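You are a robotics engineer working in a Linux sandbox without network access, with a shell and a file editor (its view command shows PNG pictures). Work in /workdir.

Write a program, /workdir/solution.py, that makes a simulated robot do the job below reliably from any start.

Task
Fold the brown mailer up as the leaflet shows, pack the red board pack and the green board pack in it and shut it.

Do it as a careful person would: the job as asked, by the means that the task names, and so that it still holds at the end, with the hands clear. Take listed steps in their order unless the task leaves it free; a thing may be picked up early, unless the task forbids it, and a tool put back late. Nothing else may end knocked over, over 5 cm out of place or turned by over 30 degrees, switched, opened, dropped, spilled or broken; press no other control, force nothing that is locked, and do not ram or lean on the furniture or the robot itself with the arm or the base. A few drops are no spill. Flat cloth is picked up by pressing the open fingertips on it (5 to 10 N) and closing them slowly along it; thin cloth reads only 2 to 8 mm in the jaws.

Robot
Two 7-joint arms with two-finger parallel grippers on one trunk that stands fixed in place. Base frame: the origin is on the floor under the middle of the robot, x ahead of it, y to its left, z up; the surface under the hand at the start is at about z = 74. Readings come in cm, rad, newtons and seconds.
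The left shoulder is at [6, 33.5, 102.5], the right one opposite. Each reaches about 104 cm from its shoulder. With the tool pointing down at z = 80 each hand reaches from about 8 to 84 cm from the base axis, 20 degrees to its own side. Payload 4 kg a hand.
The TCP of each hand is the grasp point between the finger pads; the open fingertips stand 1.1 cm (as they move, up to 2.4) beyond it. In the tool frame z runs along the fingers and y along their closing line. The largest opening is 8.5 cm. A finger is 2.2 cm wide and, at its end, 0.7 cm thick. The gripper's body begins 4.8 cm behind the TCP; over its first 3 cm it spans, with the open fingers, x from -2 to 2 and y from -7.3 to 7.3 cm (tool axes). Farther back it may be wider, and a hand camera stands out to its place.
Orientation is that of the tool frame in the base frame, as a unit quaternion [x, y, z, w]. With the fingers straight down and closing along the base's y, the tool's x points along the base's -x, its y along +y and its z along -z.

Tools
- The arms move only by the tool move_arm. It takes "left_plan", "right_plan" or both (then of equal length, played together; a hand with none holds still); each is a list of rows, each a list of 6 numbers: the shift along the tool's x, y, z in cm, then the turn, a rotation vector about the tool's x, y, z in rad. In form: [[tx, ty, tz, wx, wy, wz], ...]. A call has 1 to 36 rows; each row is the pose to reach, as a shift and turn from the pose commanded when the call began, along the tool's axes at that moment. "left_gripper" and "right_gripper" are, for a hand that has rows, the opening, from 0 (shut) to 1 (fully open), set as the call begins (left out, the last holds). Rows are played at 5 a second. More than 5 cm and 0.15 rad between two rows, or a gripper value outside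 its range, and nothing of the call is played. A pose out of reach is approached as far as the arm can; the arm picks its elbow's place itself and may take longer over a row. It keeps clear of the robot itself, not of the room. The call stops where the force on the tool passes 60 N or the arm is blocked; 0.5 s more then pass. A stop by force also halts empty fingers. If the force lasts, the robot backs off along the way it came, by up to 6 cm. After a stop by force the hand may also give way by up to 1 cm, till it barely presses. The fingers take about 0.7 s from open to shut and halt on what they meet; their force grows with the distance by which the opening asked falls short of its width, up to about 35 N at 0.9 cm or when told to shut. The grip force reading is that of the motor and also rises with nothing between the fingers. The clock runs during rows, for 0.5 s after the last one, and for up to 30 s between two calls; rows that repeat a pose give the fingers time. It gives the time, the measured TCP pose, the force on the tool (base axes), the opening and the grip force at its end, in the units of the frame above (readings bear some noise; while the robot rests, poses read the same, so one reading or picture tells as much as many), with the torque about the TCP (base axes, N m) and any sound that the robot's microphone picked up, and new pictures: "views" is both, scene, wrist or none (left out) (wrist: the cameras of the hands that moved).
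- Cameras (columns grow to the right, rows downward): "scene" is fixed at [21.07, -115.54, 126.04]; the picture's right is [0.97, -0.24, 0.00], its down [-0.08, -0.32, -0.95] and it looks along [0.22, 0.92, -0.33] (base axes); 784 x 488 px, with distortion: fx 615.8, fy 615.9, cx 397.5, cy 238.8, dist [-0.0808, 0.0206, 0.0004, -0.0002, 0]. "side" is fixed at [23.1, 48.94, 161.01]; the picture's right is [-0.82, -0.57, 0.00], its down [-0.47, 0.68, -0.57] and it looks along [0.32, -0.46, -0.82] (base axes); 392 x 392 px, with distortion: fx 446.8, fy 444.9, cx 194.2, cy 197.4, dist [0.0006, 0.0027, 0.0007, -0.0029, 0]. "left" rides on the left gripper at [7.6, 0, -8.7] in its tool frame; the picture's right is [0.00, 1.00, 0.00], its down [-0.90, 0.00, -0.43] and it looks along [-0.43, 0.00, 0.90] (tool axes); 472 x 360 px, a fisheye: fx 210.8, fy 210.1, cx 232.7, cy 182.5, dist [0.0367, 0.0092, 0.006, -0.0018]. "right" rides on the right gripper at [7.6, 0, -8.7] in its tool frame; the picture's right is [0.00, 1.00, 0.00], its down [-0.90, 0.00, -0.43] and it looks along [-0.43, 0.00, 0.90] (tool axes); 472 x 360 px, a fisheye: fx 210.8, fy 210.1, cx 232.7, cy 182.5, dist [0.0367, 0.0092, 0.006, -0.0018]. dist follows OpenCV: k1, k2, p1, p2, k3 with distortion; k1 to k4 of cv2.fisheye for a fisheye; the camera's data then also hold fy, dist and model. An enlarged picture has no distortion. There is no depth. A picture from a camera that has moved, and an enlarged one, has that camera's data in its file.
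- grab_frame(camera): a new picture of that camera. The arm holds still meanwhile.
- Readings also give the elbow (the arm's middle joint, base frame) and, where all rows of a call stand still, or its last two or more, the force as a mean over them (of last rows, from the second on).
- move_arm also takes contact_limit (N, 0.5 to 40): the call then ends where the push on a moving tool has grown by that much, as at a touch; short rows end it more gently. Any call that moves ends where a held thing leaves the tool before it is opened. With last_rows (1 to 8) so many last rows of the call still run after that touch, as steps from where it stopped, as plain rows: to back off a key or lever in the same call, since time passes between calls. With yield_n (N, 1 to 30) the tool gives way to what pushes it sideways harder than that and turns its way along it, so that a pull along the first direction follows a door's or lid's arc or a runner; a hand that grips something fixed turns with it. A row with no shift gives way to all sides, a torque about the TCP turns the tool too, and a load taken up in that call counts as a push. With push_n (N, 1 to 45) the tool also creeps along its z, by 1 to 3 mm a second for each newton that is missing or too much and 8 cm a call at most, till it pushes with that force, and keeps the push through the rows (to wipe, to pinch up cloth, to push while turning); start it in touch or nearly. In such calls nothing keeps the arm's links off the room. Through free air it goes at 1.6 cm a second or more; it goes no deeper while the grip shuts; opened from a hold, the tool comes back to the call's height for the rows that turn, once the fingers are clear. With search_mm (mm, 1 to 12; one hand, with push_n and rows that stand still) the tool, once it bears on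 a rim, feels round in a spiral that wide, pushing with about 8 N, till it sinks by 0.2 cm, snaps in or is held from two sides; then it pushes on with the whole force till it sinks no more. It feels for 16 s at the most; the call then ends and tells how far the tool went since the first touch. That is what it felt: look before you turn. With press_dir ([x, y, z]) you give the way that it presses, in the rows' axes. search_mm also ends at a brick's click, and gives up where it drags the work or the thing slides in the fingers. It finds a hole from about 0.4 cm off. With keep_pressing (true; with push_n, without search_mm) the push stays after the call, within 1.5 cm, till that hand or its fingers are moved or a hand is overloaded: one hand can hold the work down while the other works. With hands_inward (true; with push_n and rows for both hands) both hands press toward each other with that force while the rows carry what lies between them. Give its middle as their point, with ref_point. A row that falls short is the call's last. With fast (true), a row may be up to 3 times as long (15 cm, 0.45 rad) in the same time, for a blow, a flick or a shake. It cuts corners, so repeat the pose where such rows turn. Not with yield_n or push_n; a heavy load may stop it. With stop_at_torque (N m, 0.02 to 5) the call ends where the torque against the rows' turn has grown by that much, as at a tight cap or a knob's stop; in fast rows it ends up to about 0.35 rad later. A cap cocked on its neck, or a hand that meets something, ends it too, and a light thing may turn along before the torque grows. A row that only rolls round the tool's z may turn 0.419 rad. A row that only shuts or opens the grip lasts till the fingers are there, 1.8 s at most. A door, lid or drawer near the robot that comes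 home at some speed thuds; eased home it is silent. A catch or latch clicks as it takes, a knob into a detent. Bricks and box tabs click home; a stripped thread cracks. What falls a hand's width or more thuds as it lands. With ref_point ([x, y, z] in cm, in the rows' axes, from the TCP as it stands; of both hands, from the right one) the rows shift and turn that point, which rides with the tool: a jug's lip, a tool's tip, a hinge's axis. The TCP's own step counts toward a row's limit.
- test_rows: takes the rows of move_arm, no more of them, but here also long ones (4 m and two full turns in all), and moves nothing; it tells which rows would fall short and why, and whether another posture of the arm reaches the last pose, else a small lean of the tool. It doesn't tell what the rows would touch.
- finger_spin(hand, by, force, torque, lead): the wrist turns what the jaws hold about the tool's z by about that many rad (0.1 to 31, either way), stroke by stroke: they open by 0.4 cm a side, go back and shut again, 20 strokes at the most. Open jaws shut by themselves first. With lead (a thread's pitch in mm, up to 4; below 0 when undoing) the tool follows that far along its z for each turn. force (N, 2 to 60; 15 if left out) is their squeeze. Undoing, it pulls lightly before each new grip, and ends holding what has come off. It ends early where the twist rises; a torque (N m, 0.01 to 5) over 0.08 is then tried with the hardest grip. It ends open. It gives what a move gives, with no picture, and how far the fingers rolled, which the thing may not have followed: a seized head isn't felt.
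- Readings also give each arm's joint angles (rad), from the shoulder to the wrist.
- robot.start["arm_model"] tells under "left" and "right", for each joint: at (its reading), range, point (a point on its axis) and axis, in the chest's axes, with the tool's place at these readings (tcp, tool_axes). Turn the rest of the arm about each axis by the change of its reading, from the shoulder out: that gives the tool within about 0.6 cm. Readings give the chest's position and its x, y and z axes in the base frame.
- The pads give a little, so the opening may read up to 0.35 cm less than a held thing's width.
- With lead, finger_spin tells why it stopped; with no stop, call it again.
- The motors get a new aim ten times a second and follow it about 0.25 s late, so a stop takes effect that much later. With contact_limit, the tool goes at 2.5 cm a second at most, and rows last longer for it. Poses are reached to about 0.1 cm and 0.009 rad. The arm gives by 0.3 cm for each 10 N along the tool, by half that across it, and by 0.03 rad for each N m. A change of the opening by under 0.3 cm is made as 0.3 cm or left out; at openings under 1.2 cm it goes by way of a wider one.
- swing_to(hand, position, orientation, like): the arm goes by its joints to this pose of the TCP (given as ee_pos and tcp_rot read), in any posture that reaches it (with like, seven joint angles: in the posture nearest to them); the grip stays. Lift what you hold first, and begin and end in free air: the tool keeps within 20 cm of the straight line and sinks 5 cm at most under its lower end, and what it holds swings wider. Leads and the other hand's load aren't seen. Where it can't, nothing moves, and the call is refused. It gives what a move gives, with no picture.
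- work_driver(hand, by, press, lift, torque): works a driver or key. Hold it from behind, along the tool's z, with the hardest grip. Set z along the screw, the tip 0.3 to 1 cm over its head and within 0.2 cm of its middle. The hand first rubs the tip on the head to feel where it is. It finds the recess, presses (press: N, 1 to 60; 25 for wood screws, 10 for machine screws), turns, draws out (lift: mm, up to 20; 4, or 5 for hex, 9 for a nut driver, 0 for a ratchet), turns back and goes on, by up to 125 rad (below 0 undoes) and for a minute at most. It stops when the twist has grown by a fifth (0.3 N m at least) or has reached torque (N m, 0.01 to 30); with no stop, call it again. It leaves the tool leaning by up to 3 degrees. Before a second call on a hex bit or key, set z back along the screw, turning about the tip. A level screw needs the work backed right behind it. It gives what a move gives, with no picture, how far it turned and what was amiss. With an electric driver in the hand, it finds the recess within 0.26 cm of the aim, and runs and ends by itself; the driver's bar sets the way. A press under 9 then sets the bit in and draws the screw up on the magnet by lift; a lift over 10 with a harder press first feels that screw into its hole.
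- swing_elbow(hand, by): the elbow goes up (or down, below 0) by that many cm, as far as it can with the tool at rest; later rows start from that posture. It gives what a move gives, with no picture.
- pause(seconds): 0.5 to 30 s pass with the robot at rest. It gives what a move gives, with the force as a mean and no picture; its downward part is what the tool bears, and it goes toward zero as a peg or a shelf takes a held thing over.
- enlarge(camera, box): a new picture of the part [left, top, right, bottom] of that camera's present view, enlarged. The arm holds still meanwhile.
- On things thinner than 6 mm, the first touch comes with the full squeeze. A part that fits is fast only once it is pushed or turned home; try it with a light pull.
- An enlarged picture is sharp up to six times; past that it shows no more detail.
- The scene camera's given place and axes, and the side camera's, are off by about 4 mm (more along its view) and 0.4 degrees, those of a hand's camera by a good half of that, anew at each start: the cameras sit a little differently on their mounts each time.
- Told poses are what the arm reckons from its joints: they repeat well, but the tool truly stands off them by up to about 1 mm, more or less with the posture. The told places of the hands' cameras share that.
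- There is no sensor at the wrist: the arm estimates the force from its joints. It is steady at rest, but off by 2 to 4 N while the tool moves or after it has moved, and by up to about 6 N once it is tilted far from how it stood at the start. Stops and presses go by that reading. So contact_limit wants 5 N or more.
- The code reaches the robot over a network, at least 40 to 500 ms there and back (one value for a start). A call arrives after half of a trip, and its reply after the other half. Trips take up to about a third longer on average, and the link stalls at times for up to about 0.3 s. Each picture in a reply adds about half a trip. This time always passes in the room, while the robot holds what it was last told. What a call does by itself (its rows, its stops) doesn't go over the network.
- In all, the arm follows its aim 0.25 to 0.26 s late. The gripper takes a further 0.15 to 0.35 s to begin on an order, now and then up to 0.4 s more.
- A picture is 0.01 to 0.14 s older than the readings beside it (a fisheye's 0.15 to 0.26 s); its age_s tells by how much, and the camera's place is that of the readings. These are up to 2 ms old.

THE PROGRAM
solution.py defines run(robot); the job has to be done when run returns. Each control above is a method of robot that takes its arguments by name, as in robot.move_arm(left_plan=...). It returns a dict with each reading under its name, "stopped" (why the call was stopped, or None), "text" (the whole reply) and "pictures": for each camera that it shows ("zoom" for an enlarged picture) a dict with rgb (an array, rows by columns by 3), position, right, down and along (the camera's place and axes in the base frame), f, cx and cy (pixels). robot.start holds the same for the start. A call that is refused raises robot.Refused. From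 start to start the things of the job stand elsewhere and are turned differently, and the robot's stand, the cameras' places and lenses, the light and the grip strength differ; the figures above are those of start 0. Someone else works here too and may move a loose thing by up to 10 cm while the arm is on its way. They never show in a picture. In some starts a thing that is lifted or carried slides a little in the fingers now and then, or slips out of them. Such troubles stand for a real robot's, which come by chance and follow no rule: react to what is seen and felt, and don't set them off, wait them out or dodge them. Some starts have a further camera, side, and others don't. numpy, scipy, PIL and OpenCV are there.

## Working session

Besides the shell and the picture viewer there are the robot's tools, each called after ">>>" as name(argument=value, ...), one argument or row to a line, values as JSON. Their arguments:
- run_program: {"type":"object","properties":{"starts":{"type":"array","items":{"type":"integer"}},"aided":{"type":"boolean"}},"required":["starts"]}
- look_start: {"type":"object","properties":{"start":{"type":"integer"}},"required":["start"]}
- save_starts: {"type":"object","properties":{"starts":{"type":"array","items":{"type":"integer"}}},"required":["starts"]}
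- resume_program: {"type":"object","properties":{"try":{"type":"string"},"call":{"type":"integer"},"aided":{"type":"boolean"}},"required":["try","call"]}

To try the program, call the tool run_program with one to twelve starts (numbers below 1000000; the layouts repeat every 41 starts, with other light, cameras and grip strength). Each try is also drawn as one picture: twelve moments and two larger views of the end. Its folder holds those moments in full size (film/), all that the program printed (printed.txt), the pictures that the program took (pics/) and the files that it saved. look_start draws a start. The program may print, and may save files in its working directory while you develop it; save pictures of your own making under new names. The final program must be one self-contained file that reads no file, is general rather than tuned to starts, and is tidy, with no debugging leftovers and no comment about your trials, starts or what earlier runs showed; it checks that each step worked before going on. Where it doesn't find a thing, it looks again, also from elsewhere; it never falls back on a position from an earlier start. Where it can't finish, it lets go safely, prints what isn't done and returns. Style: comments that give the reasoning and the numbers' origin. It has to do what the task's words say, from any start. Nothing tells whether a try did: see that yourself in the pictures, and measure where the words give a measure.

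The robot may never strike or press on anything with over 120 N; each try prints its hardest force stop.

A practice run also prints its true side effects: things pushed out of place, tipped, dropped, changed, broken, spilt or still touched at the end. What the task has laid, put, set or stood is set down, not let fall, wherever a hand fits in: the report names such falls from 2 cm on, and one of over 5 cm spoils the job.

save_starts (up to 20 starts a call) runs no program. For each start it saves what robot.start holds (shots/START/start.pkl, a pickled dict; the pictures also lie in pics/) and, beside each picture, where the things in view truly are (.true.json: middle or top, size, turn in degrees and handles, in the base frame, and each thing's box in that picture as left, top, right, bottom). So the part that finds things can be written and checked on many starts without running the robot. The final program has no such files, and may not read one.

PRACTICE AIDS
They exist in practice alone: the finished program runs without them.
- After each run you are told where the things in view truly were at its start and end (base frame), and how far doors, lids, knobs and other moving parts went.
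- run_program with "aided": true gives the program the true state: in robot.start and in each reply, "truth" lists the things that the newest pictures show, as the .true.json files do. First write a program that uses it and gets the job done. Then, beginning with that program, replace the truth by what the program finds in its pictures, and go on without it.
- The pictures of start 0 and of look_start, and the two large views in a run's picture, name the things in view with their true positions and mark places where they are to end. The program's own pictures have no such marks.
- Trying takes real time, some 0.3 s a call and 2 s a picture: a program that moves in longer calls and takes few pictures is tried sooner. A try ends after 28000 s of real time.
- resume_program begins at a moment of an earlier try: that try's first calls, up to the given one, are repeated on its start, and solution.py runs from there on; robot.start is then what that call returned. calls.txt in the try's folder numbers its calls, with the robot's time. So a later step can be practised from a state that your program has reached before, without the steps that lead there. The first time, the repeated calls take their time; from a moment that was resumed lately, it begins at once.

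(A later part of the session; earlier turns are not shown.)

```bash
cd /workdir && sed -n 420,560p src/see.py; ls runs/080_start8226/pics/*.png | wc -l; python3 - <<'E'
import glob
from PIL import Image,ImageDraw
fs=sorted(glob.glob('/workdir/runs/080_start8226/pics/*.png'))
names=[f.split('/')[-1] for f in fs]
print(names)
sel=['144_left','145_right','166_left','167_right','189_left','190_right','212_left','213_right','225_left','226_right','243_left','244_right','256_left','257_right','278_left','279_right','291_left','292_right','313_left','314_right','325_left','326_right','358_left','359_right']
W=Image.new('RGB',(4*400,6*300))
for i,n in enumerate(sel):
    p=Image.open('/workdir/runs/080_start8226/pics/%s.png'%n).convert('RGB').crop((100,60,380,270)).resize((400,300),Image.LANCZOS)
    ImageDraw.Draw(p).text((4,4),n,fill='yellow'); W.paste(p,(i%4*400,i//4*300))
W.save('/workdir/pics/f8226.png')
E
```

```text
            return False
        was = [*self.box.origin[:2], self.box.yaw]
        p, quality = fit([self.view(hand)], 'card', partial(placed, mailer_shape(self.folds)), was, [1, 1, 3],
                         reaches=(12, 8, 5, 4))
        # One degree moves the flaps' ends by about 0.25 cm.
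        if quality < 0.35 or np.linalg.norm((p - was) * [1, 1, 0.25]) > 1.6:
            self.doubted = self.box
        return self.doubted is not None

    def find_pack(self, views, colour, unless_within=0.0):
        """Finds a pack, and notes its place unless that is so near the one already known. One that has
        slipped from the fingers may also have come to rest on the box's walls or on its own edge."""
        anywhere = ndimage.binary_dilation(self.free, iterations=6)
        lies = [(0, 0), (0, WALL), (90, 0)] if colour in self.astray else [(0, 0)]
        # With its free roll a tipped pack fits more easily, so it has to fit clearly better.
        quality, pack, roll = max((match_pack(views, colour, anywhere, *lie) for lie in lies),
                                  key=lambda match: match[0] - 0.1 * bool(match[2]))
        was = self.packs.get(colour, TABLETOP)
        if quality > 0.55 and np.linalg.norm(pack.origin - was.origin) >= unless_within:
            # A pack looks the same after half a turn; its yaw is counted on from the last one.
            self.packs[colour] = Frame(pack.origin, wrap(2 * pack.yaw, 2 * was.yaw) / 2)
            self.rolls[colour] = roll
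        return quality > 0.55

    def obstacles(self, taken=None):
        """The tops of what stands round the mat, of the raised card and of the packs not to be taken."""
        tops = [layer(self.heights)[::3, ::3].reshape(-1, 3), *map(self.box.at, mailer_shape(self.folds))]
        tops += [pack.at(pack_shape()[0]) for colour, pack in self.packs.items() if colour != taken]
        tops = np.vstack(tops)
        return tops[tops[:, 2] > TABLE + 0.8]

    def front_is_up(self):
        return self.folds['front'] > 60

    def flap_is_up(self, s):
        """Whether the end of that side's flap is off the table by enough to get a finger under."""
        return dict(zip(PANELS, mailer_shape(self.folds)))['inner', s][:, 2].max() > 1.3

    def workplace(self):
        """The least and the most that the base's middle may lie ahead. The arms reach all the folds between
        46 and 55 cm. The base has to lie 3 cm in from the table's edge, the lid's end (v = 25.45) has to
        overhang it so that a finger gets under, and the hand at the front flap must clear the leaflet."""
        near = max(46, self.edge + 8.6)
        return near, max(near + 1.6, min(55.3, self.edge + 23.7, self.foot - 17))

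    def at_workplace(self):
        """Folding nudges the mailer a little, so once it has begun, somewhat more is allowed."""
        x, y, _ = self.box.origin
        near, far = self.workplace()
        slack = self.front_is_up()
        return (near - 0.3 * slack < x < far + 0.5 * slack and abs(y) < 2.5 + slack
                and abs(wrap(self.box.yaw - 90)) < 4 + 3 * slack)

    def way_to_workplace(self):
        """The mailer's frames as it is drawn clear of the leaflet, slid to the middle and turned. While a
        side flap points at the robot, it keeps so far in that the flap's creases stay on the table."""
        box = self.box
        swing = wrap(90 - box.yaw)
        yaws = box.yaw + np.linspace(0, swing, int(abs(swing) / 7) + 2)
        near, far = self.workplace()
        ahead = np.clip(50, near + 0.9, far - 0.9) - PIVOT[1]
        spots = [[max(ahead, self.edge + 4 + 11 * abs(cos(yaw))), 0, TABLE] for yaw in yaws]
        first = box.at(PIVOT)
        drawn = [min(first[0], spots[0][0]), first[1], TABLE]
        slide = [*np.linspace(first, drawn, 5)[:-1], *np.linspace(drawn, spots[0], 7)[:-1]]
        stops = [(spot, box.yaw) for spot in slide] + list(zip(spots, yaws))
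        return [Frame(spot, yaw).sub(-PIVOT, 0) for spot, yaw in stops]

    def work_area(self):
        """The distance of each cell from where the mailer will pass, and from the lanes beside it in which
        the hands will work low on its flaps."""
        def lane(length):
            return [(0, -4, 0), (length, -4, 0), (length, 3, 0), (0, 3, 0)]

        frames = [self.box] if self.at_workplace() else self.way_to_workplace()
        moving = mailer_shape(self.folds) + ([] if self.front_is_up() else [lane(22), lane(-22)])
        loops = [frame.at(loop) for frame in frames for loop in moving]
        loops += [frames[-1].at(lane(27 * s)) for s in (1, -1) if self.folds['outer', s] < 80]
        return ndimage.distance_transform_edt(1 - footprint(loops)) * CELL

    def tipped(self, colour):
        return abs(sin(self.rolls[colour])) > sin(30)

    def on_walls(self, colour):
        return self.packs[colour].origin[2] > TABLE + WALL / 2

    def inside(self, colour):
        """Whether the pack's middle lies between the walls."""
        middle = self.box.local(self.packs[colour].origin)
        return self.front_is_up() and (abs(middle) < [8.8, 5.6, WALL / 2]).all()

    def packed(self, colour):
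        """Whether the pack lies flat in the box, leaves the other one its half, and keeps 0.6 cm or more
        from where the wings (u = 8) and the tuck flap (v = -5.3) come down."""
        top = self.box.local(self.packs[colour].at(pack_shape()[0]))
        aside = abs(top[:, 0].mean()) > 2.3 or all(map(self.inside, PACKS))
        return aside and not self.tipped(colour) and (abs(top - [0, 0.4, 0]) < [7.4, 5.1, WALL]).all()
104
['000_left.png', '000_right.png', '000_scene.png', '000_side.png', '008_left.png', '009_right.png', '012_left.png', '013_right.png', '017_left.png', '018_right.png', '024_left.png', '026_left.png', '039_left.png', '040_right.png', '044_right.png', '046_right.png', '059_left.png', '060_right.png', '070_left.png', '096_left.png', '097_right.png', '106_right.png', '123_left.png', '124_right.png', '130_left.png', '144_left.png', '145_right.png', '152_right.png', '166_left.png', '167_right.png', '173_left.png', '189_left.png', '190_right.png', '196_right.png', '212_left.png', '213_right.png', '216_right.png', '225_left.png', '226_right.png', '231_right.png', '243_left.png', '244_right.png', '248_right.png', '256_left.png', '257_right.png', '263_right.png', '278_left.png', '279_right.png', '282_right.png', '291_left.png', '292_right.png', '297_right.png', '313_left.png', '314_right.png', '317_right.png', '325_left.png', '326_right.png', '332_right.png', '358_left.png', '359_right.png', '364_right.png', '382_left.png', '383_right.png', '389_right.png', '395_left.png', '396_right.png', '401_right.png', '428_left.png', '429_right.png', '434_right.png', '452_left.png', '453_right.png', '458_left.png', '496_left.png', '497_right.png', '502_right.png', '506_left.png', '507_right.png', '512_right.png', '516_left.png', '517_right.png', '522_right.png', '527_left.png',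 '528_right.png', '533_right.png', '537_left.png', '538_right.png', '541_right.png', '553_left.png', '554_right.png', '558_left.png', '587_left.png', '588_right.png', '591_left.png', '593_left.png', '604_left.png', '605_right.png', '608_right.png', '610_right.png', '622_left.png', '623_right.png', '628_right.png', '639_left.png', '640_right.png']
```

View /workdir/pics/f8226.png

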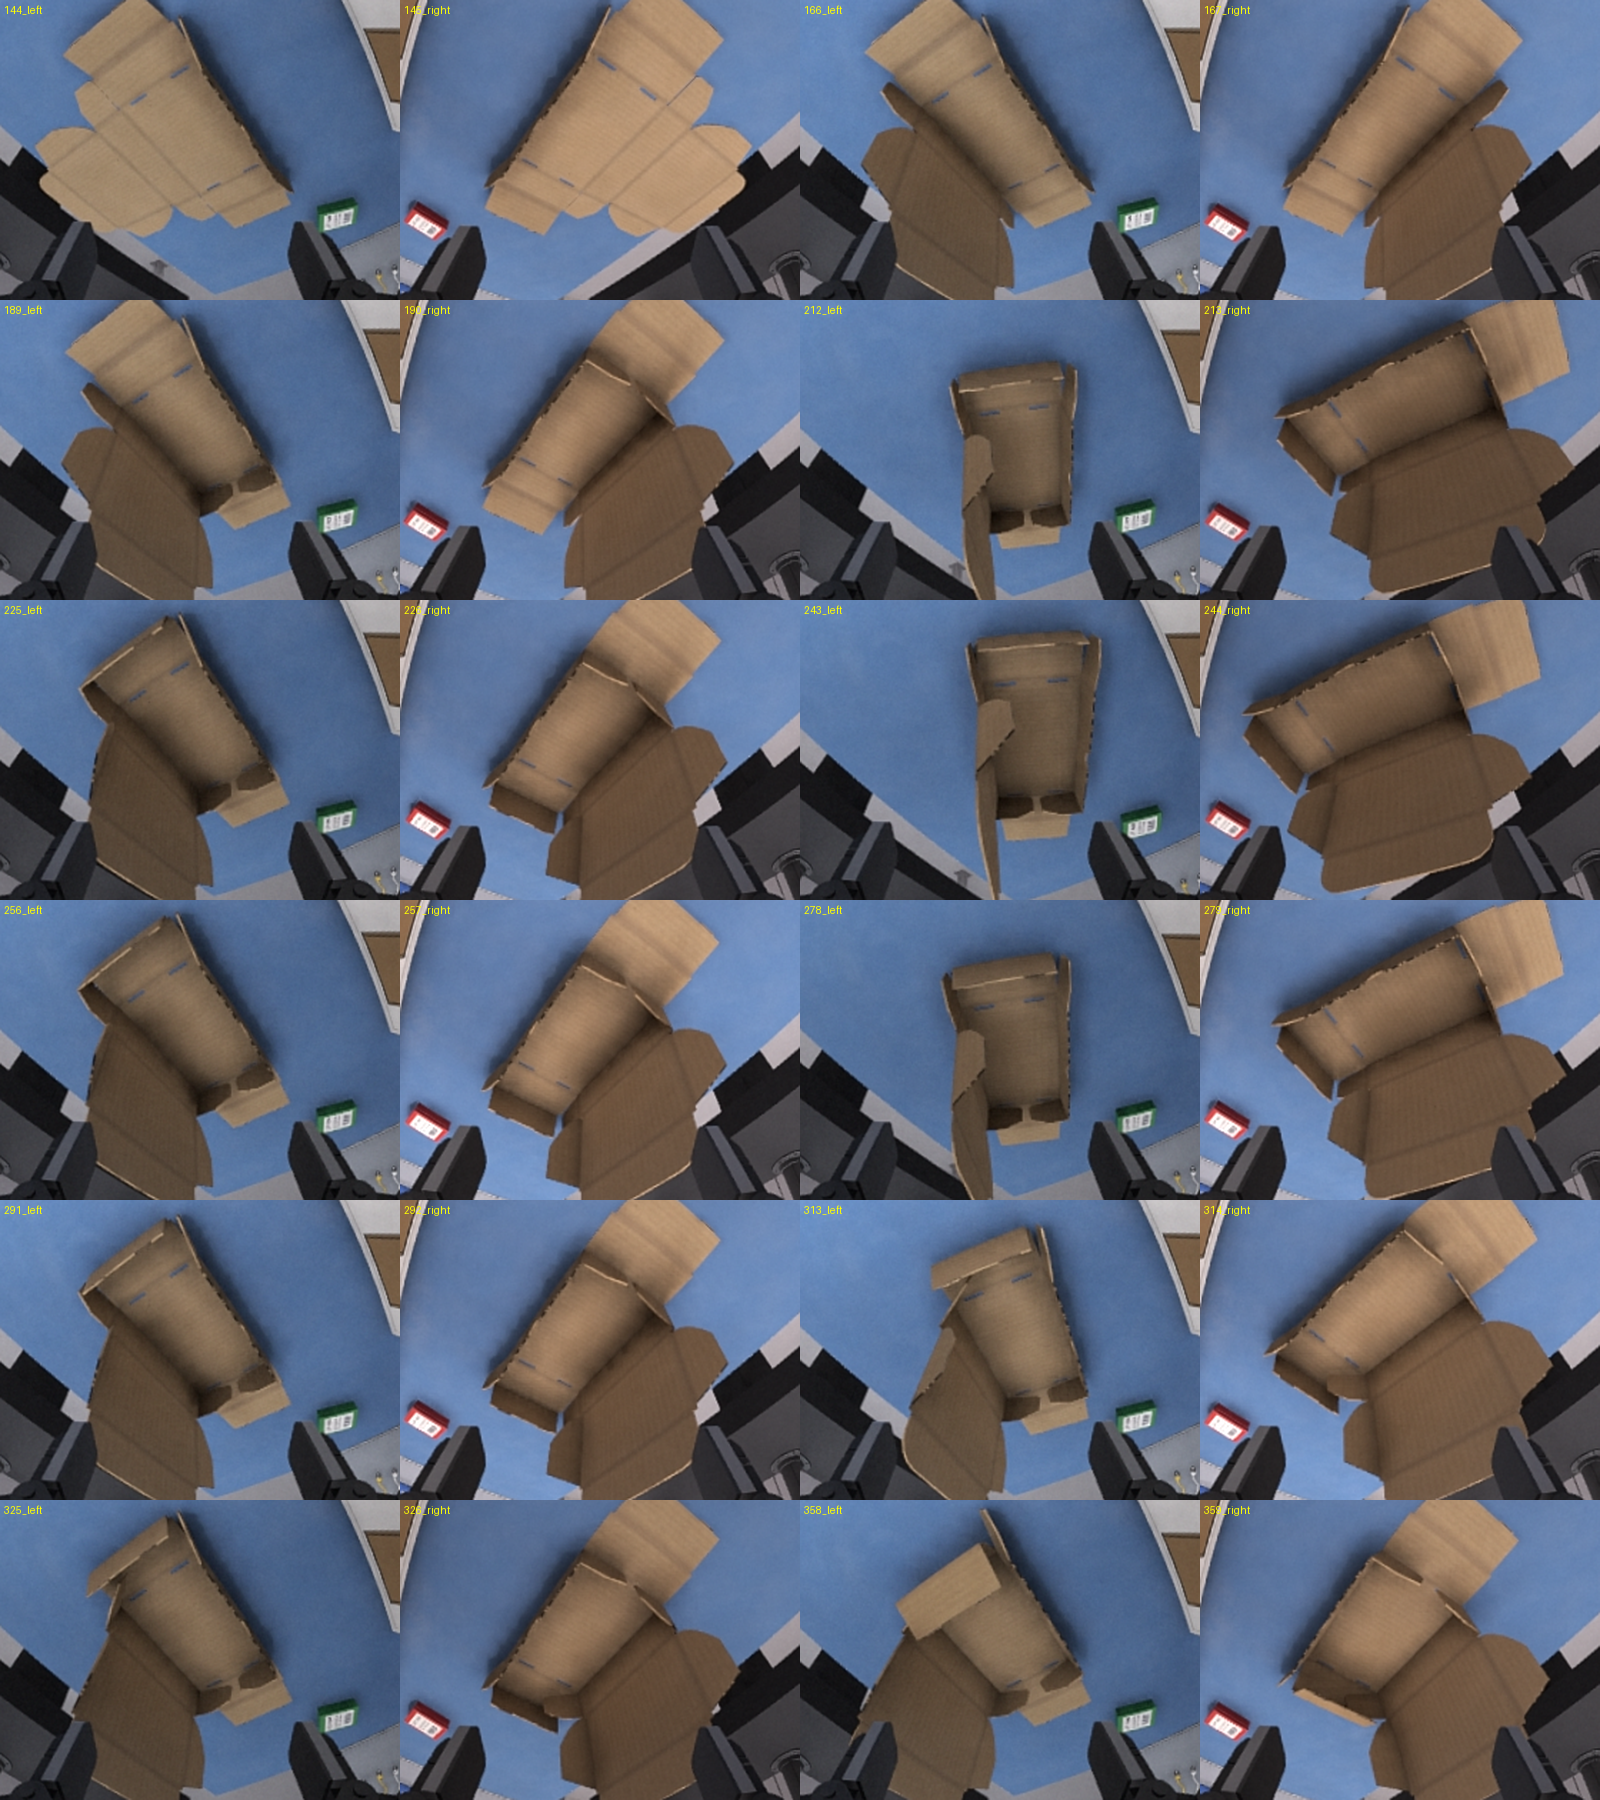

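```bash
cd /workdir && cat src/base.py; cat mk.sh; ls; cat runs/080_start8226/pics/189_left.json
```

```text
"""Folds the brown mailer as its leaflet shows, packs the two board packs in it and shuts it.

The flat blank is first turned to where both hands can work on it, with its lid toward the robot. Then
come the leaflet's steps: front and back wall, the four ears, the right and the left double wall, the
lid's wings and its tuck flap. The packs go in, and the lid is shut. After every step the hand cameras
measure the mailer's place and its creases anew, and a step that has not taken is done again.

Units are cm, degrees and newtons. The mailer's own frame stands on the table under the middle of its
base, with u toward its right side and v toward the lid; s = 1 names that side and s = -1 the other.
With the lid toward the robot, the mailer's right side lies under the robot's left hand.
"""
import itertools
import re
from collections import Counter, namedtuple
from functools import partial

import cv2
import numpy as np
from scipy import ndimage
from scipy.spatial.distance import cdist
from scipy.spatial.transform import Rotation as Rot

HANDS = ('left', 'right')
OTHER = {'left': 'right', 'right': 'left'}
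SIDE = {'left': 1, 'right': -1}
HAND_AT = {1: 'left', -1: 'right'}
# Each arm reaches inward by about 30 degrees, so the middle of its last joint's range lies at this spin.
MID_SPIN = {'left': -30, 'right': 30}
FULL_OPEN = 8.5
TIP = 2.4  # the shut fingertips stand this far beyond the TCP
HALF_FINGER = 1.1  # half a finger's width
MAX_ROWS = 36
TABLE = 74.0
UP = np.array([0.0, 0.0, 1.0])


class Trouble(Exception):
    """A step cannot go on as planned."""


# ------------------------------------------------------------------------------------------------ geometry

def unit(v):
    v = np.asarray(v, float)
    return v / np.linalg.norm(v)


def sin(deg):
    return np.sin(np.radians(deg))


def cos(deg):
    return np.cos(np.radians(deg))


def wrap(deg, middle=0.0):
    return (deg - middle + 180) % 360 - 180 + middle


def bearing(v):
    return np.degrees(np.arctan2(v[1], v[0]))


def heading(deg):
    return np.array([cos(deg), sin(deg)])


def turn(axis, deg):
    return Rot.from_rotvec(unit(axis) * np.radians(deg)).as_matrix()


def attitude(lean, spin):
    """Tool axes. From fingers-down with the camera toward the bearing `spin`, the hand's body is leant
    along the level vector `lean`, whose length is the angle."""
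    tilt = Rot.from_rotvec(np.radians([-lean[1], lean[0], 0])).as_matrix()
    return tilt @ turn(UP, spin) @ np.diag([1.0, -1.0, -1.0])


def lean_and_spin(axes, hand):
    """The inverse of attitude, with the spin counted within the range of that hand's last joint."""
    back = -axes[:, 2]
    lean = heading(bearing(back)) * np.degrees(np.arccos(np.clip(back[2], -1, 1)))
    camera = Rot.from_rotvec(np.radians([lean[1], -lean[0], 0])).apply(axes[:, 0])
    return np.append(lean, wrap(bearing(camera), MID_SPIN[hand]))


def between(hand, start, end, t):
    """The pose (TCP, tool axes) at the share t of the way. The hand spins the way round that its last
    joint allows, which need not be the shorter one."""
    a = (1 - t) * lean_and_spin(start[1], hand) + t * lean_and_spin(end[1], hand)
    return (1 - t) * start[0] + t * end[0], attitude(a[:2], a[2])


def raised(pose, by):
    return pose[0] + by * UP, pose[1]


def at_least(pose, height):
    """The pose, raised if its TCP is less than this high over the table."""
    return raised(pose, max(0, TABLE + height - pose[0][2]))


def backed(pose, by):
    """The pose drawn back along the fingers."""
    return pose[0] - by * pose[1][:, 2], pose[1]


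def tip_length(opening):
    """How far the fingertips stand beyond the TCP: they swing on links, from 1.1 cm open to 2.4 cm shut."""
    return np.sqrt(5.75**2 - (opening / 2 - 0.55)**2) - 3.3


def fingertip(opening, which, x=0):
    """The inner edge of the tip of the finger on the tool's +y or -y side, in tool axes."""
    return [x, opening / 2 * which, tip_length(opening)]


class Frame:
    """A level frame: its origin and the bearing of its first axis."""

    def __init__(self, origin, yaw):
        self.origin, self.yaw, self.axes = np.array(origin, float), yaw, turn(UP, yaw)

    def at(self, local):
        return self.origin + np.asarray(local, float) @ self.axes.T

    def local(self, point):
        return (np.asarray(point, float) - self.origin) @ self.axes

    def sub(self, origin, yaw):
        return Frame(self.at(origin), self.yaw + yaw)

    def pose(self, place, lean, spin, point=(0, 0, TIP), slant=0):
        """The tool pose that puts `point` (tool axes; the shut fingertips if left out) at `place`.
        `slant` turns the hand on about its closing line, which leaves the pads facing as they do."""
        axes = self.axes @ attitude(lean, spin) @ turn([0, 1, 0], slant)
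        return self.at(place) - axes @ np.asarray(point, float), axes


TABLETOP = Frame([0, 0, TABLE], 0)


# ------------------------------------------------------------------------------------------------ the arms

UPPER_ARM, FOREARM, WRIST = 42.1, 31.4, 31  # from the arm's model; the last is from the wrist to the TCP
SPAN = (24.5, 71.5)  # shoulder to wrist, a little inside what the elbow's range allows
# Balls (x, y, z, radius) round the fingers, the gripper's body, the wrist and the camera, in tool axes.
HAND_BALLS = np.array([[0, 0.4, 1, 1.2], [0, -0.4, 1, 1.2], [0, 3, -5, 3], [0, -3, -5, 3],
                       [0, 0, -10, 4.8], [0, 0, -16, 4.8], [0, 0, -23, 5], [0, 0, -31, 6.5],
                       [7.6, 0, -8.7, 2.6], [6, 0, -17, 4.5], [-4.8, 0, -10, 2.8]])


def shoulder(hand):
    return np.array([6, 33.5 * SIDE[hand], 102.5])


def ease(hand, pose):
    """How far the pose lies within the arm's range, in cm; 10 degrees of the last joint count as one."""
    arm = backed(pose, WRIST)[0] - shoulder(hand)
    spin = lean_and_spin(pose[1], hand)[2]
    twist = max(abs(spin - bearing(arm)), abs(spin - MID_SPIN[hand]))
    return min(SPAN[1] - np.linalg.norm(arm), np.linalg.norm(arm) - SPAN[0], (170 - twist) / 10)


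def arm_shape(hand, pose, opening=0):
    """Balls round the hand and the forearm, with the elbow up. The first four are the fingers'."""
    balls = HAND_BALLS.copy()
    balls[:4, 1] += opening * np.array([0.5, -0.5, 0.15, -0.15])
    wrist = backed(pose, WRIST)[0]
    span = np.linalg.norm(wrist - shoulder(hand))
    along = (wrist - shoulder(hand)) / span
    a = min((UPPER_ARM**2 - FOREARM**2 + span**2) / (2 * span), UPPER_ARM)
    elbow = shoulder(hand) + a * along + np.sqrt(UPPER_ARM**2 - a * a) * unit(UP - along * along[2])
    forearm = [np.append(wrist + t * (elbow - wrist), 5.5 + t) for t in (0.25, 0.5, 0.75, 1)]
    return np.vstack([np.column_stack([pose[0] + balls[:, :3] @ pose[1].T, balls[:, 3]]), forearm])


def swept(hand, *poses):
    """Balls round all that the arm passes on its way through the poses."""
    return np.vstack([arm_shape(hand, between(hand, a, b, t)) for a, b in zip(poses, poses[1:])
                      for t in np.linspace(0, 1, int(np.linalg.norm(b[0] - a[0]) / 4) + 4)])


def clearance(a, b):
    """The gap between two sets of balls."""
    return (cdist(a[:, :3], b[:, :3]) - a[:, 3:] - b[:, 3]).min()


def room(balls, tops):
    """How far the balls stay from things that reach from the table up to these points."""
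    level = cdist(balls[:, :2], tops[:, :2])
    return (np.hypot(level, np.maximum(balls[:, 2:3] - tops[:, 2], 0)) - balls[:, 3:]).min()


class Arms:
    """Moves the hands through poses given in the base frame, and keeps what was last commanded and read."""

    def __init__(self, robot):
        self.robot = robot
        self.last = robot.start
        self.pose, self.grip = {}, {}
        self.holder = None  # the hand that steadies the mailer
        self.clicks = 0
        self.sync()

    def measured(self, hand):
        return (np.array(self.last[hand + '_ee_pos'], float),
                Rot.from_quat(self.last[hand + '_tcp_rot']).as_matrix())

    def force(self, hand):
        return np.array(self.last[hand + '_wrist_force'], float)

    def opening(self, hand):
        return self.last[hand + '_opening']

    def joints(self, hand):
        return np.degrees(self.last[hand + '_joint angles'])

    def sync(self, hands=HANDS):
        """Takes the measured poses for the commanded ones, which holds in free air and after a stop."""
        for hand in hands:
            self.pose[hand] = self.measured(hand)

    def pause(self, seconds):
        self.robot.pause(seconds=seconds)

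    def pose_at(self, hand, joints):
        """The tool's pose at these joint angles, by the robot's model of its arm."""
        model = self.robot.start['arm_model'][hand]
        p, axes = np.array(model['tcp']), np.array(model['tool_axes']).T
        chain = list(zip(model['point'], model['axis'], joints - np.degrees(model['at'])))
        for point, axis, change in reversed(chain):
            p, axes = point + turn(axis, change) @ (p - point), turn(axis, change) @ axes
        chest = np.array(self.robot.start['chest axes']).T
        return self.robot.start['chest position'] + chest @ p, chest @ axes

    def swing(self, hand, joints):
        """Takes the arm to these joint angles. Returns whether the robot found a way there."""
        p, axes = self.pose_at(hand, joints)
        try:
            self.last = self.robot.swing_to(hand=hand, position=p.tolist(), like=np.radians(joints).tolist(),
                                            orientation=Rot.from_matrix(axes).as_quat().tolist())
        except self.robot.Refused:
            return False
        self.sync([hand])
        return True

    def rows(self, paths, step, swing):
        """The hands' paths cut into equally many rows, of at most `step` cm and `swing` rad each."""
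        rows = {h: [] for h in paths}
        now = {h: self.pose[h] for h in paths}
        for i in range(max(map(len, paths.values()))):
            goal = {h: path[min(i, len(path) - 1)] for h, path in paths.items()}
            n = 1
            for h in paths:
                # Lean and spin together do not turn the tool at an even rate, so the fastest stretch counts.
                axes = [[between(h, now[h], goal[h], t + d)[1] for d in (0, 0.05)] for t in (0, 0.5, 0.95)]
                rate = max(Rot.from_matrix(a.T @ b).magnitude() / 0.05 for a, b in axes)
                n = max(n, int(np.ceil(max(np.linalg.norm(goal[h][0] - now[h][0]) / step, rate / swing))))
            for h in paths:
                rows[h] += [between(h, now[h], goal[h], k / n) for k in range(1, n + 1)]
            now = goal
        return rows

    def plan(self, hand, rows):
        """The poses as move_arm takes them: shifts and turns from the pose now commanded."""
        p0, r0 = self.pose[hand]
        return [np.append(r0.T @ (p - p0), Rot.from_matrix(r0.T @ r).as_rotvec()).tolist() for p, r in rows]

    def reached(self, paths):
        """How many of the poses, one after the other, the robot says that it can reach."""
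        long_rows = partial(self.rows, step=100, swing=1.2)
        plans = {h + '_plan': self.plan(h, rows[:MAX_ROWS]) for h, rows in long_rows(paths).items()}
        short = re.findall(r'short: row (\d+)', self.robot.test_rows(**plans)['text'])
        good = min([MAX_ROWS] + [int(row) - 1 for row in short])
        parts = ({h: path[:k + 1] for h, path in paths.items()} for k in range(max(map(len, paths.values()))))
        return sum(max(map(len, long_rows(part).values())) <= good for part in parts)

    def move(self, paths, step=4.5, swing=0.14, grip=None, hold=0, carrying=False, **options):
        """Takes the hands through their lists of poses, in step, and holds the last for `hold` more rows.
        `grip` gives openings in cm. Returns why the move ended early, or None."""
        rows = {h: r + r[-1:] * hold for h, r in self.rows(paths, step, swing).items()}
        total, i = len(next(iter(rows.values()))), 0
        while i < total:
            # A call's turns count from its beginning; it ends well before they would wrap round at pi.
            plans = {h: self.plan(h, rows[h][i:i + MAX_ROWS]) for h in rows}
            n = min([MAX_ROWS, total - i] + [k for plan in plans.values() for k, row in enumerate(plan)
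                                             if np.linalg.norm(row[3:]) > 2.0])
            args = {h + '_plan': plan[:n] for h, plan in plans.items()}
            if grip:
                self.grip.update(grip)
                args.update({h + '_gripper': float(np.clip(g / FULL_OPEN, 0, 1)) for h, g in grip.items()})
            self.last = self.robot.move_arm(**args, **options)
            self.clicks += self.last['text'].count('click')
            why = self.last['stopped']
            if why and 'left the tool' in why and not carrying:
                # Card that is only guided is meant to slide out of the fingers. The stop has eased the
                # other hand's push as well, so both hands take up their poses again from that row on.
                for h in HANDS:
                    rows.setdefault(h, [self.pose[h]] * total)
                self.sync()
                i = min(i + int(re.search(r'row (\d+)', why).group(1)) - 1, total - 1)
                grip = dict(self.grip)
            elif why or 'as far as the arm can' in self.last['text']:
                self.sync(HANDS if why else rows)
                return why or 'a pose is out of reach'
            else:
                grip = None
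                i += n
                self.pose.update({h: rows[h][i - 1] for h in rows})
        return None
# mk.sh [dev]: builds solution.py, with the logging wrapper if asked
cd /workdir; cat src/base.py src/see.py src/job.py > /tmp/final.py; cat /tmp/final.py src/dev.py src/state.py src/exp.py > /tmp/devsol.py
if [ "$1" = dev ]; then cp /tmp/devsol.py solution.py; else cp /tmp/final.py solution.py; fi
awk 'length>110{print FILENAME": "FNR": "length}' src/base.py src/see.py src/job.py; python3 -c "import solution"
both
ed.py
ends
fin
inj
lg
mk.sh
pics
reg.py
runs
seq
shots
sm
solution.py
src
st
start0
steps
summ.py
viz.py
z.py
{"position": [61.02, 16.34, 105.82], "right": [0.8184, -0.5746, -0.007], "down": [-0.433, -0.6245, 0.6501], "along": [-0.3779, -0.529, -0.7598], "f": 210.8, "cx": 232.7, "cy": 182.5, "fy": 210.1, "dist": [0.0367, 0.0092, 0.006, -0.0018], "model": "fisheye", "age_s": 0.236}
```

```bash
cd /workdir && cat src/dev.py src/exp.py; head -c 600 src/state.py; echo; cat inj; cat st; cat lg; cat reg.py; nproc
```

```text
import json as _json
SHORT={'front wall':'F','back wall':'B','lid':'L','tuck flap':'T','left back ear':'lbe','left front ear':'lfe','right back ear':'rbe','right front ear':'rfe',
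 'left outer wall':'lo','left wall top':'lt','left inner wall':'li','right outer wall':'ro','right wall top':'rt','right inner wall':'ri','left lid wing':'lw','right lid wing':'rw'}
class Dev:
    """Wraps the robot and logs each call."""
    def __init__(s,robot):
        s._r=robot; s.start=robot.start; s.Refused=robot.Refused; s.n=0; s.f=open('log.txt','w'); s.tag=''; s.truth={}
        s.last=robot.start; s.note(robot.start,'start')
    def log(s,*a):
        print(*a,file=s.f); s.f.flush()
    def note(s,r,name):
        T={t['name']:t for t in r.get('truth',[])}; s.truth.update(T)
        line=f"{s.n} {name[:4]} {s.tag} "
        if 'left_ee_pos' in r:
            s.last=r
            for h in HANDS: line+=f"{h[0].upper()}{np.round(r[h+'_ee_pos'],1).tolist()} f{np.round(r[h+'_wrist_force']).astype(int).tolist()} o{r[h+'_opening']} "
            if 'brown mailer' in T: m=T['brown mailer']; line+=f"| {m['centre']} y{m['yaw']:.0f} t{m['tilt']} "
            line+=' '.join(f"{v}{T['brown mailer '+k]['now']:.0f}" for k,v in SHORT.items() if 'brown mailer '+k in T)
            ex=[l for l in r['text'].split('\n') if not l.startswith(('time_s','left_','right_','chest','left joints allow','right joints allow'))]
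            s.log(line.replace(', ',','),*ex)
        with open('truth.jsonl','a') as f: f.write(_json.dumps({'n':s.n,'tag':s.tag,'truth':r.get('truth',[]),'r':{k:v for k,v in r.items() if k.startswith(('left_','right_','time'))}})+'\n')
    def __getattr__(s,name):
        fn=getattr(s._r,name)
        def call(**kw):
            r=fn(**kw); s.n+=1; s.note(r,name); return r
        return call
    def snap(s,P,cam='scene',half=16):
        c=s.cams[cam]; px,_=project(c,np.array([P],float)); x,y=px[0]
        w=c['f']*half/np.linalg.norm(np.array(P)-c['position']); H,W=c['rgb'].shape[:2]; h=w*H/W
        x=np.clip(x,w,W-w); y=np.clip(y,h,H-h)
        return s.enlarge(camera=cam,box=[int(x-w),int(y-h),int(x+w),int(y+h)])
    def expect(s,side=0,**kw):
        L={v:k for k,v in SHORT.items()}
        for k,(a,b) in kw.items():
            k={0:'',1:'r',-1:'l'}[side]+k; t=s.truth.get('brown mailer '+L[k])
            if t and not a<=t['now']<=b: raise Trouble(f"expected {k} in {a,b}: {t['now']}")
    def check(s,B):
        save_state(B)
        if not s.truth: return s.log('SEEN',f'q{QUAL[0]:.2f}',B.box.origin[:2].round(2),round(B.box.yaw,1),' '.join(f'{nm(k)}{v:.0f}' for k,v in B.folds.items() if abs(v)>4))
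        T=Bench(s); set_truth(T)
        s.log('SEEN',s.n,f'q{QUAL[0]:.2f}',(B.box.origin-T.box.origin)[:2].round(2).tolist(),round(wrap(B.box.yaw-T.box.yaw),1),' '.join(f'{nm(k)}{B.folds[k]:.0f}/{v:.0f}' for k,v in T.folds.items() if abs(v-B.folds[k])>(16 if k in EARS else 5)),
              *[f'{c}{d:.1f}' for c in T.packs if (d:=np.linalg.norm(B.packs[c].origin-T.packs[c].origin))>0.5])
    def getcams(s):
        s.cams={}
        for c in ('scene','side'):
            if c in s.start.get('pictures',{}): s.cams[c]=s.start['pictures'][c]
            else:
                try: s.cams[c]=s.grab_frame(camera=c)['pictures'][c]
                except s.Refused: pass

def true_frame(robot):
    T={t['name'][13:]:t for t in (robot.last.get('truth') or robot.truth.values()) if t['name'].startswith('brown mailer')}
    a=[];b=[]
    if '' in T: a.append((0,0)); b.append(T['']['centre'][:2])
    if 'inside' in T: a.append((0,0.4)); b.append(T['inside']['top'][:2])
    for k,p in (('front wall',(0,-5.6)),('back wall',(0,5.62)),('left outer wall',(-8.84,0)),('right outer wall',(8.84,0))):
        if k in T: a.append(p); b.append(T[k]['pivot'][:2])
    for k,p in (('left wall top',(-13.53,0)),('right wall top',(13.53,0)),('left inner wall',(-14.01,0)),('right inner wall',(14.01,0)),('lid',(0,10.3))):
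        if k in T and abs(T[k]['pivot'][2]-74.1)<0.15: a.append(p); b.append(T[k]['pivot'][:2])
    a=np.array(a,float);b=np.array(b,float); ca=a.mean(0);cb=b.mean(0)
    za=(a-ca)@[1,1j]; zb=(b-cb)@[1,1j]; w=(zb*za.conj()).sum()
    if '' in T: w+=30*np.exp(1j*np.radians(T['']['yaw']))
    w/=abs(w); c=cb@[1,1j]-w*(ca@[1,1j])
    return Frame([c.real,c.imag,74],np.degrees(np.angle(w)))

TRUE_NAMES={'front':'front wall','back':'back wall','lid':'lid','tuck':'tuck flap'}
for _s,_n in ((1,'right'),(-1,'left')):
    for _k,_v in (('back ear','back ear'),('front ear','front ear'),('outer','outer wall'),('top','wall top'),('inner','inner wall'),('wing','lid wing')): TRUE_NAMES[_k,_s]=_n+' '+_v
def set_truth(B):
    robot=B.robot; B.box=true_frame(robot)
    for k,n in TRUE_NAMES.items():
        if 'brown mailer '+n in robot.truth: B.folds[k]=robot.truth['brown mailer '+n]['now']
    for c in PACKS:
        t=robot.truth.get(c+' board pack')
        if t: B.packs[c]=Frame([*t['centre'][:2],74],t['yaw'])
def save_state(B):
    import pickle
    d={k:v for k,v in B.__dict__.items() if k not in('robot','doubted')}; d['box']=(B.box.origin,B.box.yaw); d['packs']={c:(p.origin,p.yaw) for c,p in B.packs.items()}
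    pickle.dump(d,open(f'state{B.robot.n:03d}.pkl','wb'))
def load_state(B):
    import pickle,base64,zlib
    d=pickle.loads(zlib.decompress(base64.b64decode(STATE))); B.__dict__.update(d)
    B.box=Frame(*d['box']); B.packs={c:Frame(*p) for c,p in d['packs'].items()}
def nm(k): return k if isinstance(k,str) else k[0].replace(' ','')+('+' if k[1]>0 else '-')+':'

QUAL=[0]
def _wrap(cls,name):
    def deco(f):
        old=getattr(cls,name); setattr(cls,name,lambda self,*a,**k:f(old,self,*a,**k))
    return deco
_mm=match_mailer
def match_mailer(*a):
    r=_mm(*a); QUAL[0]=max(QUAL[0],r[0]); return r
TAGS={'raising the front':'front','raising the back':'back','folding in the right':'ears1','folding in the left':'ears-1','locking the right':'side1','locking the left':'side-1','folding the right':'wing1','folding the left':'wing-1','packing the red':'packr','packing the green':'packg','moving':'park'}
@_wrap(Job,'attempt')
def _(old,self,step):
    self.arms.robot.tag=next((v for k,v in TAGS.items() if step.what.startswith(k)),step.what[:4]); return old(self,step)
@_wrap(Job,'look')
def _(old,self,step):
    r=self.arms.robot; r.tag='look'; QUAL[0]=0
    try: return old(self,step)
    finally: r.check(self.bench)
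@_wrap(Job,'trouble_with')
def _(old,self,act):
    r=self.arms.robot
    def act2():
        try: act()
        except self.failures as e:
            r.log('TROUBLE',r.n,r.tag,e); self.box and r.snap(self.box.origin+3*UP,half=22); raise
    return old(self,act2)
@_wrap(Bench,'find_pack')
def _(old,self,views,colour,*a,**k):
    f=old(self,views,colour,*a,**k); p=self.packs.get(colour)
    self.robot.log('pack',colour,f,p and p.origin.round(1).tolist(),p and round(p.yaw),round(self.rolls[colour]),MQ[:]); MQ.clear(); return f
MQ=[]; _mp=match_pack
def match_pack(*a):
    r=_mp(*a); MQ.append(round(float(r[0]),2)); return r
def run(robot):
    robot=Dev(robot); robot.getcams()
    J=Job(robot)
    if robot.start['time_s']>1:
        load_state(J.bench); J.survey=lambda:J.look(Step('',None))
        J.arms.clicks=sum(2*(J.bench.folds['outer',s]>80) for s in (1,-1))-globals().get('UNHEARD',0)
    J.work()
    robot.log('DONE',robot.last['time_s'],J.bench.folds['lid']>85)
    robot.snap(J.box.origin+3*UP,half=22)

HIGH=[]; DROPS=[]
@_wrap(Arms,'move')
def _(old,self,paths,**k):
    (hand,path),*_=paths.items()
    if HIGH and k.get('contact_limit'): HIGH.clear(); self.robot.log('INJ high'); return 'contact'
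    if k.get('carrying') and len(path)==4 and self.robot.tag.startswith('pack') and DROPS and path[0][0][2]<79:
        u=DROPS.pop(0)
        if u is None: return old(self,paths,**k)
        if u=='cut': old(self,{hand:path[:2]},**k); self.robot.log('INJ cut'); return 'cut short'
        if u=='high': HIGH.append(1); return old(self,paths,**k)
        t=(14-u)/np.linalg.norm(path[2][0]-path[1][0]); at=between(hand,path[1],path[2],t)
        old(self,{hand:[path[0],path[1],at]},**k); g=self.grip[hand]
        old(self,{hand:[at]},grip={hand:5.6},hold=4); old(self,{hand:[at]},grip={hand:g},hold=2)
        self.robot.log('INJ drop',u,self.opening(hand),[(t['centre'],t['yaw'],t['tilt']) for n,t in self.robot.truth.items() if 'pack' in n])
        return 'left the tool'
    return old(self,paths,**k)

ABORT={}; RNG=[]; CALLS=dict(front=16,back=11,ears=13,side=27,wing=20,shut=10,turn=27); CHANCE=0; AT={}
@_wrap(Job,'attempt')
def _(old,self,step):
    r=self.arms.robot
    if not RNG: RNG.append(np.random.default_rng(int(abs(sum(r.start['left_ee_pos'])*100))))
    tag=next((v for k,v in TAGS.items() if step.what.startswith(k)),step.what[:4]); ABORT.clear()
    if not self.tries[step.what] and tag[:4] in CALLS and RNG[0].random()<CHANCE: ABORT[tag]=r.n,r.n+int(RNG[0].integers(4,CALLS[tag[:4]])),RNG[0].random()
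    if AT.get(tag): k=AT[tag].pop(0); ABORT[tag]=r.n,r.n+int(k),k%1
    return old(self,step)
@_wrap(Arms,'move')
def _(old,self,paths,**k):
    r=self.robot
    if r.tag in ABORT and r.n>=ABORT[r.tag][1]:
        n0,n,f=ABORT.pop(r.tag); rows=self.rows(paths,k.get('step',4.5),k.get('swing',.14)); k['hold']=0
        old(self,{h:p[:max(1,round(len(p)*f))] for h,p in rows.items()},**k); r.log('INJ',r.tag,round(n-n0+f,2)); return 'injected'
    return old(self,paths,**k)
_steps=Job.steps
Job.steps=lambda self: list(_steps(self))[:6]
TRIES=2
@_wrap(Folding,'bend_hook')
def _(old,self,s,crease,*a):
    b=BIAS[s].pop(0) if BIAS[s] else 0
    return old(self,s,crease.sub([b,0,0],0),*a)
Job.steps=lambda self: list(_steps(self))[:5]
TRIES=3
@_wrap(Folding,'__init__')
def _(old,self,*a): old(self,*a); self.squeezes[1]=2
BIAS={1:[],-1:[]}
STATE='eJzt3XtYVXW+x3EMRA1MEuUmIGA5jnc0IrXav5FTWCiZFpr3CygWgiI6UVOTo6ZOO0dxazrzPKXpxKkmHxWHEsdHrdBT6nMas9SewjRLu3gsMm+lHmTxxXCWm71pw/pte7/+6FNxW/u3vr/1++6919rrKb8lo77yqfSEo4Pdf3LO9Oy8aY5L/+6XlTEhz2EPyZ4+eUp+19Hjc3Izuk6enpU3aWxu7th8hz1wdG7G+JzsaXm508fnORY77I0rv9Nhb5KdbnzLYkeKzxxHUqNxjrmOQY4OKY1S/Oc4MpvYG6fn5U/JuPQj1024zTF/nvFVX3uj2x2pqan3XqxQ+Y8UnzzHuPlJ3b+Yt/b16was3fK3goVjOpVstS17rP2YCbmHbE9dPJniV7reFtGu296Prnt7y85H98554sU3bY6KH7M3zp00MTPPkemf2ezSVmQG/Hwbgit+66eTC5cN3b3Ltq30yKlpJ4psfVdNeOWYz8wtp2N+W3rj34q2hC6d0cQ/o2jLx+nrvv/j1Lcqf+t0u++4nEdNfqlvxX8E1Xw4ma3MHkxYafSYTsHtUtT72588X37XSVvl2D81SF369
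#!/bin/bash
# inj 'PYTHON': dev build with injections
cd /workdir; (cat src/exp_whole.py src/inj.py; echo "$1") > src/exp.py; ./mk.sh dev
#!/usr/bin/env python3
# st runs/NNN_startS/stateXXX.pkl : embed that state for a resume
import sys,zlib,base64
open('/workdir/src/state.py','w').write("STATE='"+base64.b64encode(zlib.compress(open(sys.argv[1],'rb').read())).decode()+"'\n")
#!/usr/bin/env python3
# lg [run|-] [x] [from] : log with only the changed crease angles
import sys,glob,re,os
os.chdir('/workdir'); a=sys.argv[1:]
d=sorted(glob.glob('runs/*'))[-1] if not a or a[0]=='-' else sorted(glob.glob('runs/*_start'+a[0][1:]))[-1] if a[0][0]=='s' else glob.glob('runs/%03d_start%s'%(int(a[0].split('_')[0]),(a[0]+'_*').split('_')[1]))[0]
pos='x' in a[1:]; tags=[x for x in a[1:] if x!='x']; st={}
for l in open(d+'/log.txt'):
    l=l.rstrip(); m=re.match(r'(\d+) (\w+) (\S*) L(\S+) f(\S+) o(\S+) R(\S+) f(\S+) o(\S+) ?(.*)',l)
    if not m:
        if not tags or 'TROUBLE' in l or any(t in st.get('tag','') for t in tags): print(l)
        continue
    n,name,tag,lp,lf,lo,rp,rf,ro,rest=m.groups(); out=[n]
    if name!='move': out.append(name)
    if tag!=st.get('tag'): out.append(tag.upper()); st['tag']=tag
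    for h,p,f,o in (('L',lp,lf,lo),('R',rp,rf,ro)):
        t=''; F=eval(f)
        if pos and p!=st.get(h+'p'): t+=p; st[h+'p']=p
        if max(abs(x-y) for x,y in zip(F,st.get(h+'f',[0,0,0])))>2: t+='f'+f; st[h+'f']=F
        if abs(float(o)-st.get(h+'o',-1))>0.06: t+='o'+o; st[h+'o']=float(o)
        if t: out.append(h+':'+t)
    m=re.match(r'\| (\S+ y\S+ t\S+) ?(.*)',rest)
    if m:
        if m[1]!=st.get('box'): out.append(m[1].replace(',74.1]',']').replace(' t0','')); st['box']=m[1]
        rest=m[2]
    ws=rest.split()
    while ws and (m:=re.fullmatch(r'([A-Za-z]+)(-?\d+)',ws[0])):
        ws.pop(0)
        if abs(int(m[2])-st.get(m[1],0))>1: out.append(m[0]); st[m[1]]=int(m[2])
    t=re.sub(r'; the commanded pose.*','',' '.join(ws)).replace('the force on the tool changed by as much as was asked','CONTACT')
    if (not tags or any(x in tag for x in tags)) and (len(out)>1 or t) and name!='grab': print(*out,t)
# reg.py runs/...: the three rests of a pack against the truth, on the pictures of aided runs
import sys,pickle,glob,json,os; sys.path[:0]=['/tmp','/workdir']; os.environ['OMP_NUM_THREADS']='1'
from devsol import *
from viz import load
def groups(d):
    """yields n, tag, Bench (state before), truth, views"""
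    L={}; T={}
    for l in open(d+'/truth.jsonl'):
        r=json.loads(l); T.update({t['name']:t for t in r['truth']}); L[r['n']]=(r,dict(T))
    C=[l.split() for l in open(d+'/calls.txt') if l[0].isdigit()]; off=int(C[-1][0])-max(L)
    ns=[int(l[0])-off for l in C if 'grab_frame' in l and int(l[0])>off]
    pics=[f for f in sorted(glob.glob(d+'/pics/*.png')) if f[:-4].endswith(HANDS) and '/000_' not in f]; ns=[n for n in ns if L[n][0]['tag'] or n>2]
    k=min(len(ns),len(pics)); ns,pics=ns[-k:],pics[-k:]
    states=sorted(glob.glob(d+'/state*.pkl')); G=[]
    if not states: return
    for n,f in zip(ns,pics):
        if G and G[-1][-1][0]==n-1: G[-1].append((n,f))
        else: G.append([(n,f)])
    for g in G:
        n=g[0][0]; sf=([s for s in states if int(s[-7:-4])<n] or states[:1])[-1]; st=pickle.load(open(sf,'rb'))
        B=Bench(None); B.__dict__.update(st); B.box=Frame(*st['box']); B.packs={c:Frame(*p) for c,p in st['packs'].items()}
        hs=[f.split('_')[-1][:-4] for _,f in g]
        yield n,L[n][0]['tag'],B,L[g[-1][0]][1],[View(h,remounted(load(f),B.mounts[h])) for h,(_,f) in zip(hs,g)]
def packs(d):
    out=[]
    for n,tag,B,T,V in groups(d):
        if B.folds['tuck']<30 or T['brown mailer lid']['now']>30 or len(V)==1 and tag[:4] not in('park','pack'): continue
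        for c in PACKS:
            t=T[c+' board pack']; P=np.array(t['centre'])
            if np.linalg.norm((P-(B.box.origin if len(V)==2 else V[0].cam['position']))[:2])>17: continue
            M=[match_pack(V,c,ndimage.binary_dilation(B.free,iterations=6),*r) for r in ((0,0),(0,WALL),(90,0))]
            k=int(np.argmax([m[0] for m in M])); true=2 if abs(sin(t['tilt']))>.5 else int(P[2]>78); got=k if k<2 or abs(sin(M[k][2]))>.5 else 0
            out.append((d[5:],n,tag,c,len(V),true,got,[round(float(m[0]),2) for m in M],round(M[2][2]),round(np.linalg.norm((M[k][1].origin-P)[:2]),1)))
    return out
if __name__=='__main__':
    from multiprocessing import Pool
    cv2.setNumThreads(1)
    R=sum(Pool(os.cpu_count()).map(packs,sys.argv[1:]),[]); print(len(R))
    for r in R:
        if r[5] or r[6] or r[-1]>0.6 or max(r[7])<0.6: print(*r)
2
```

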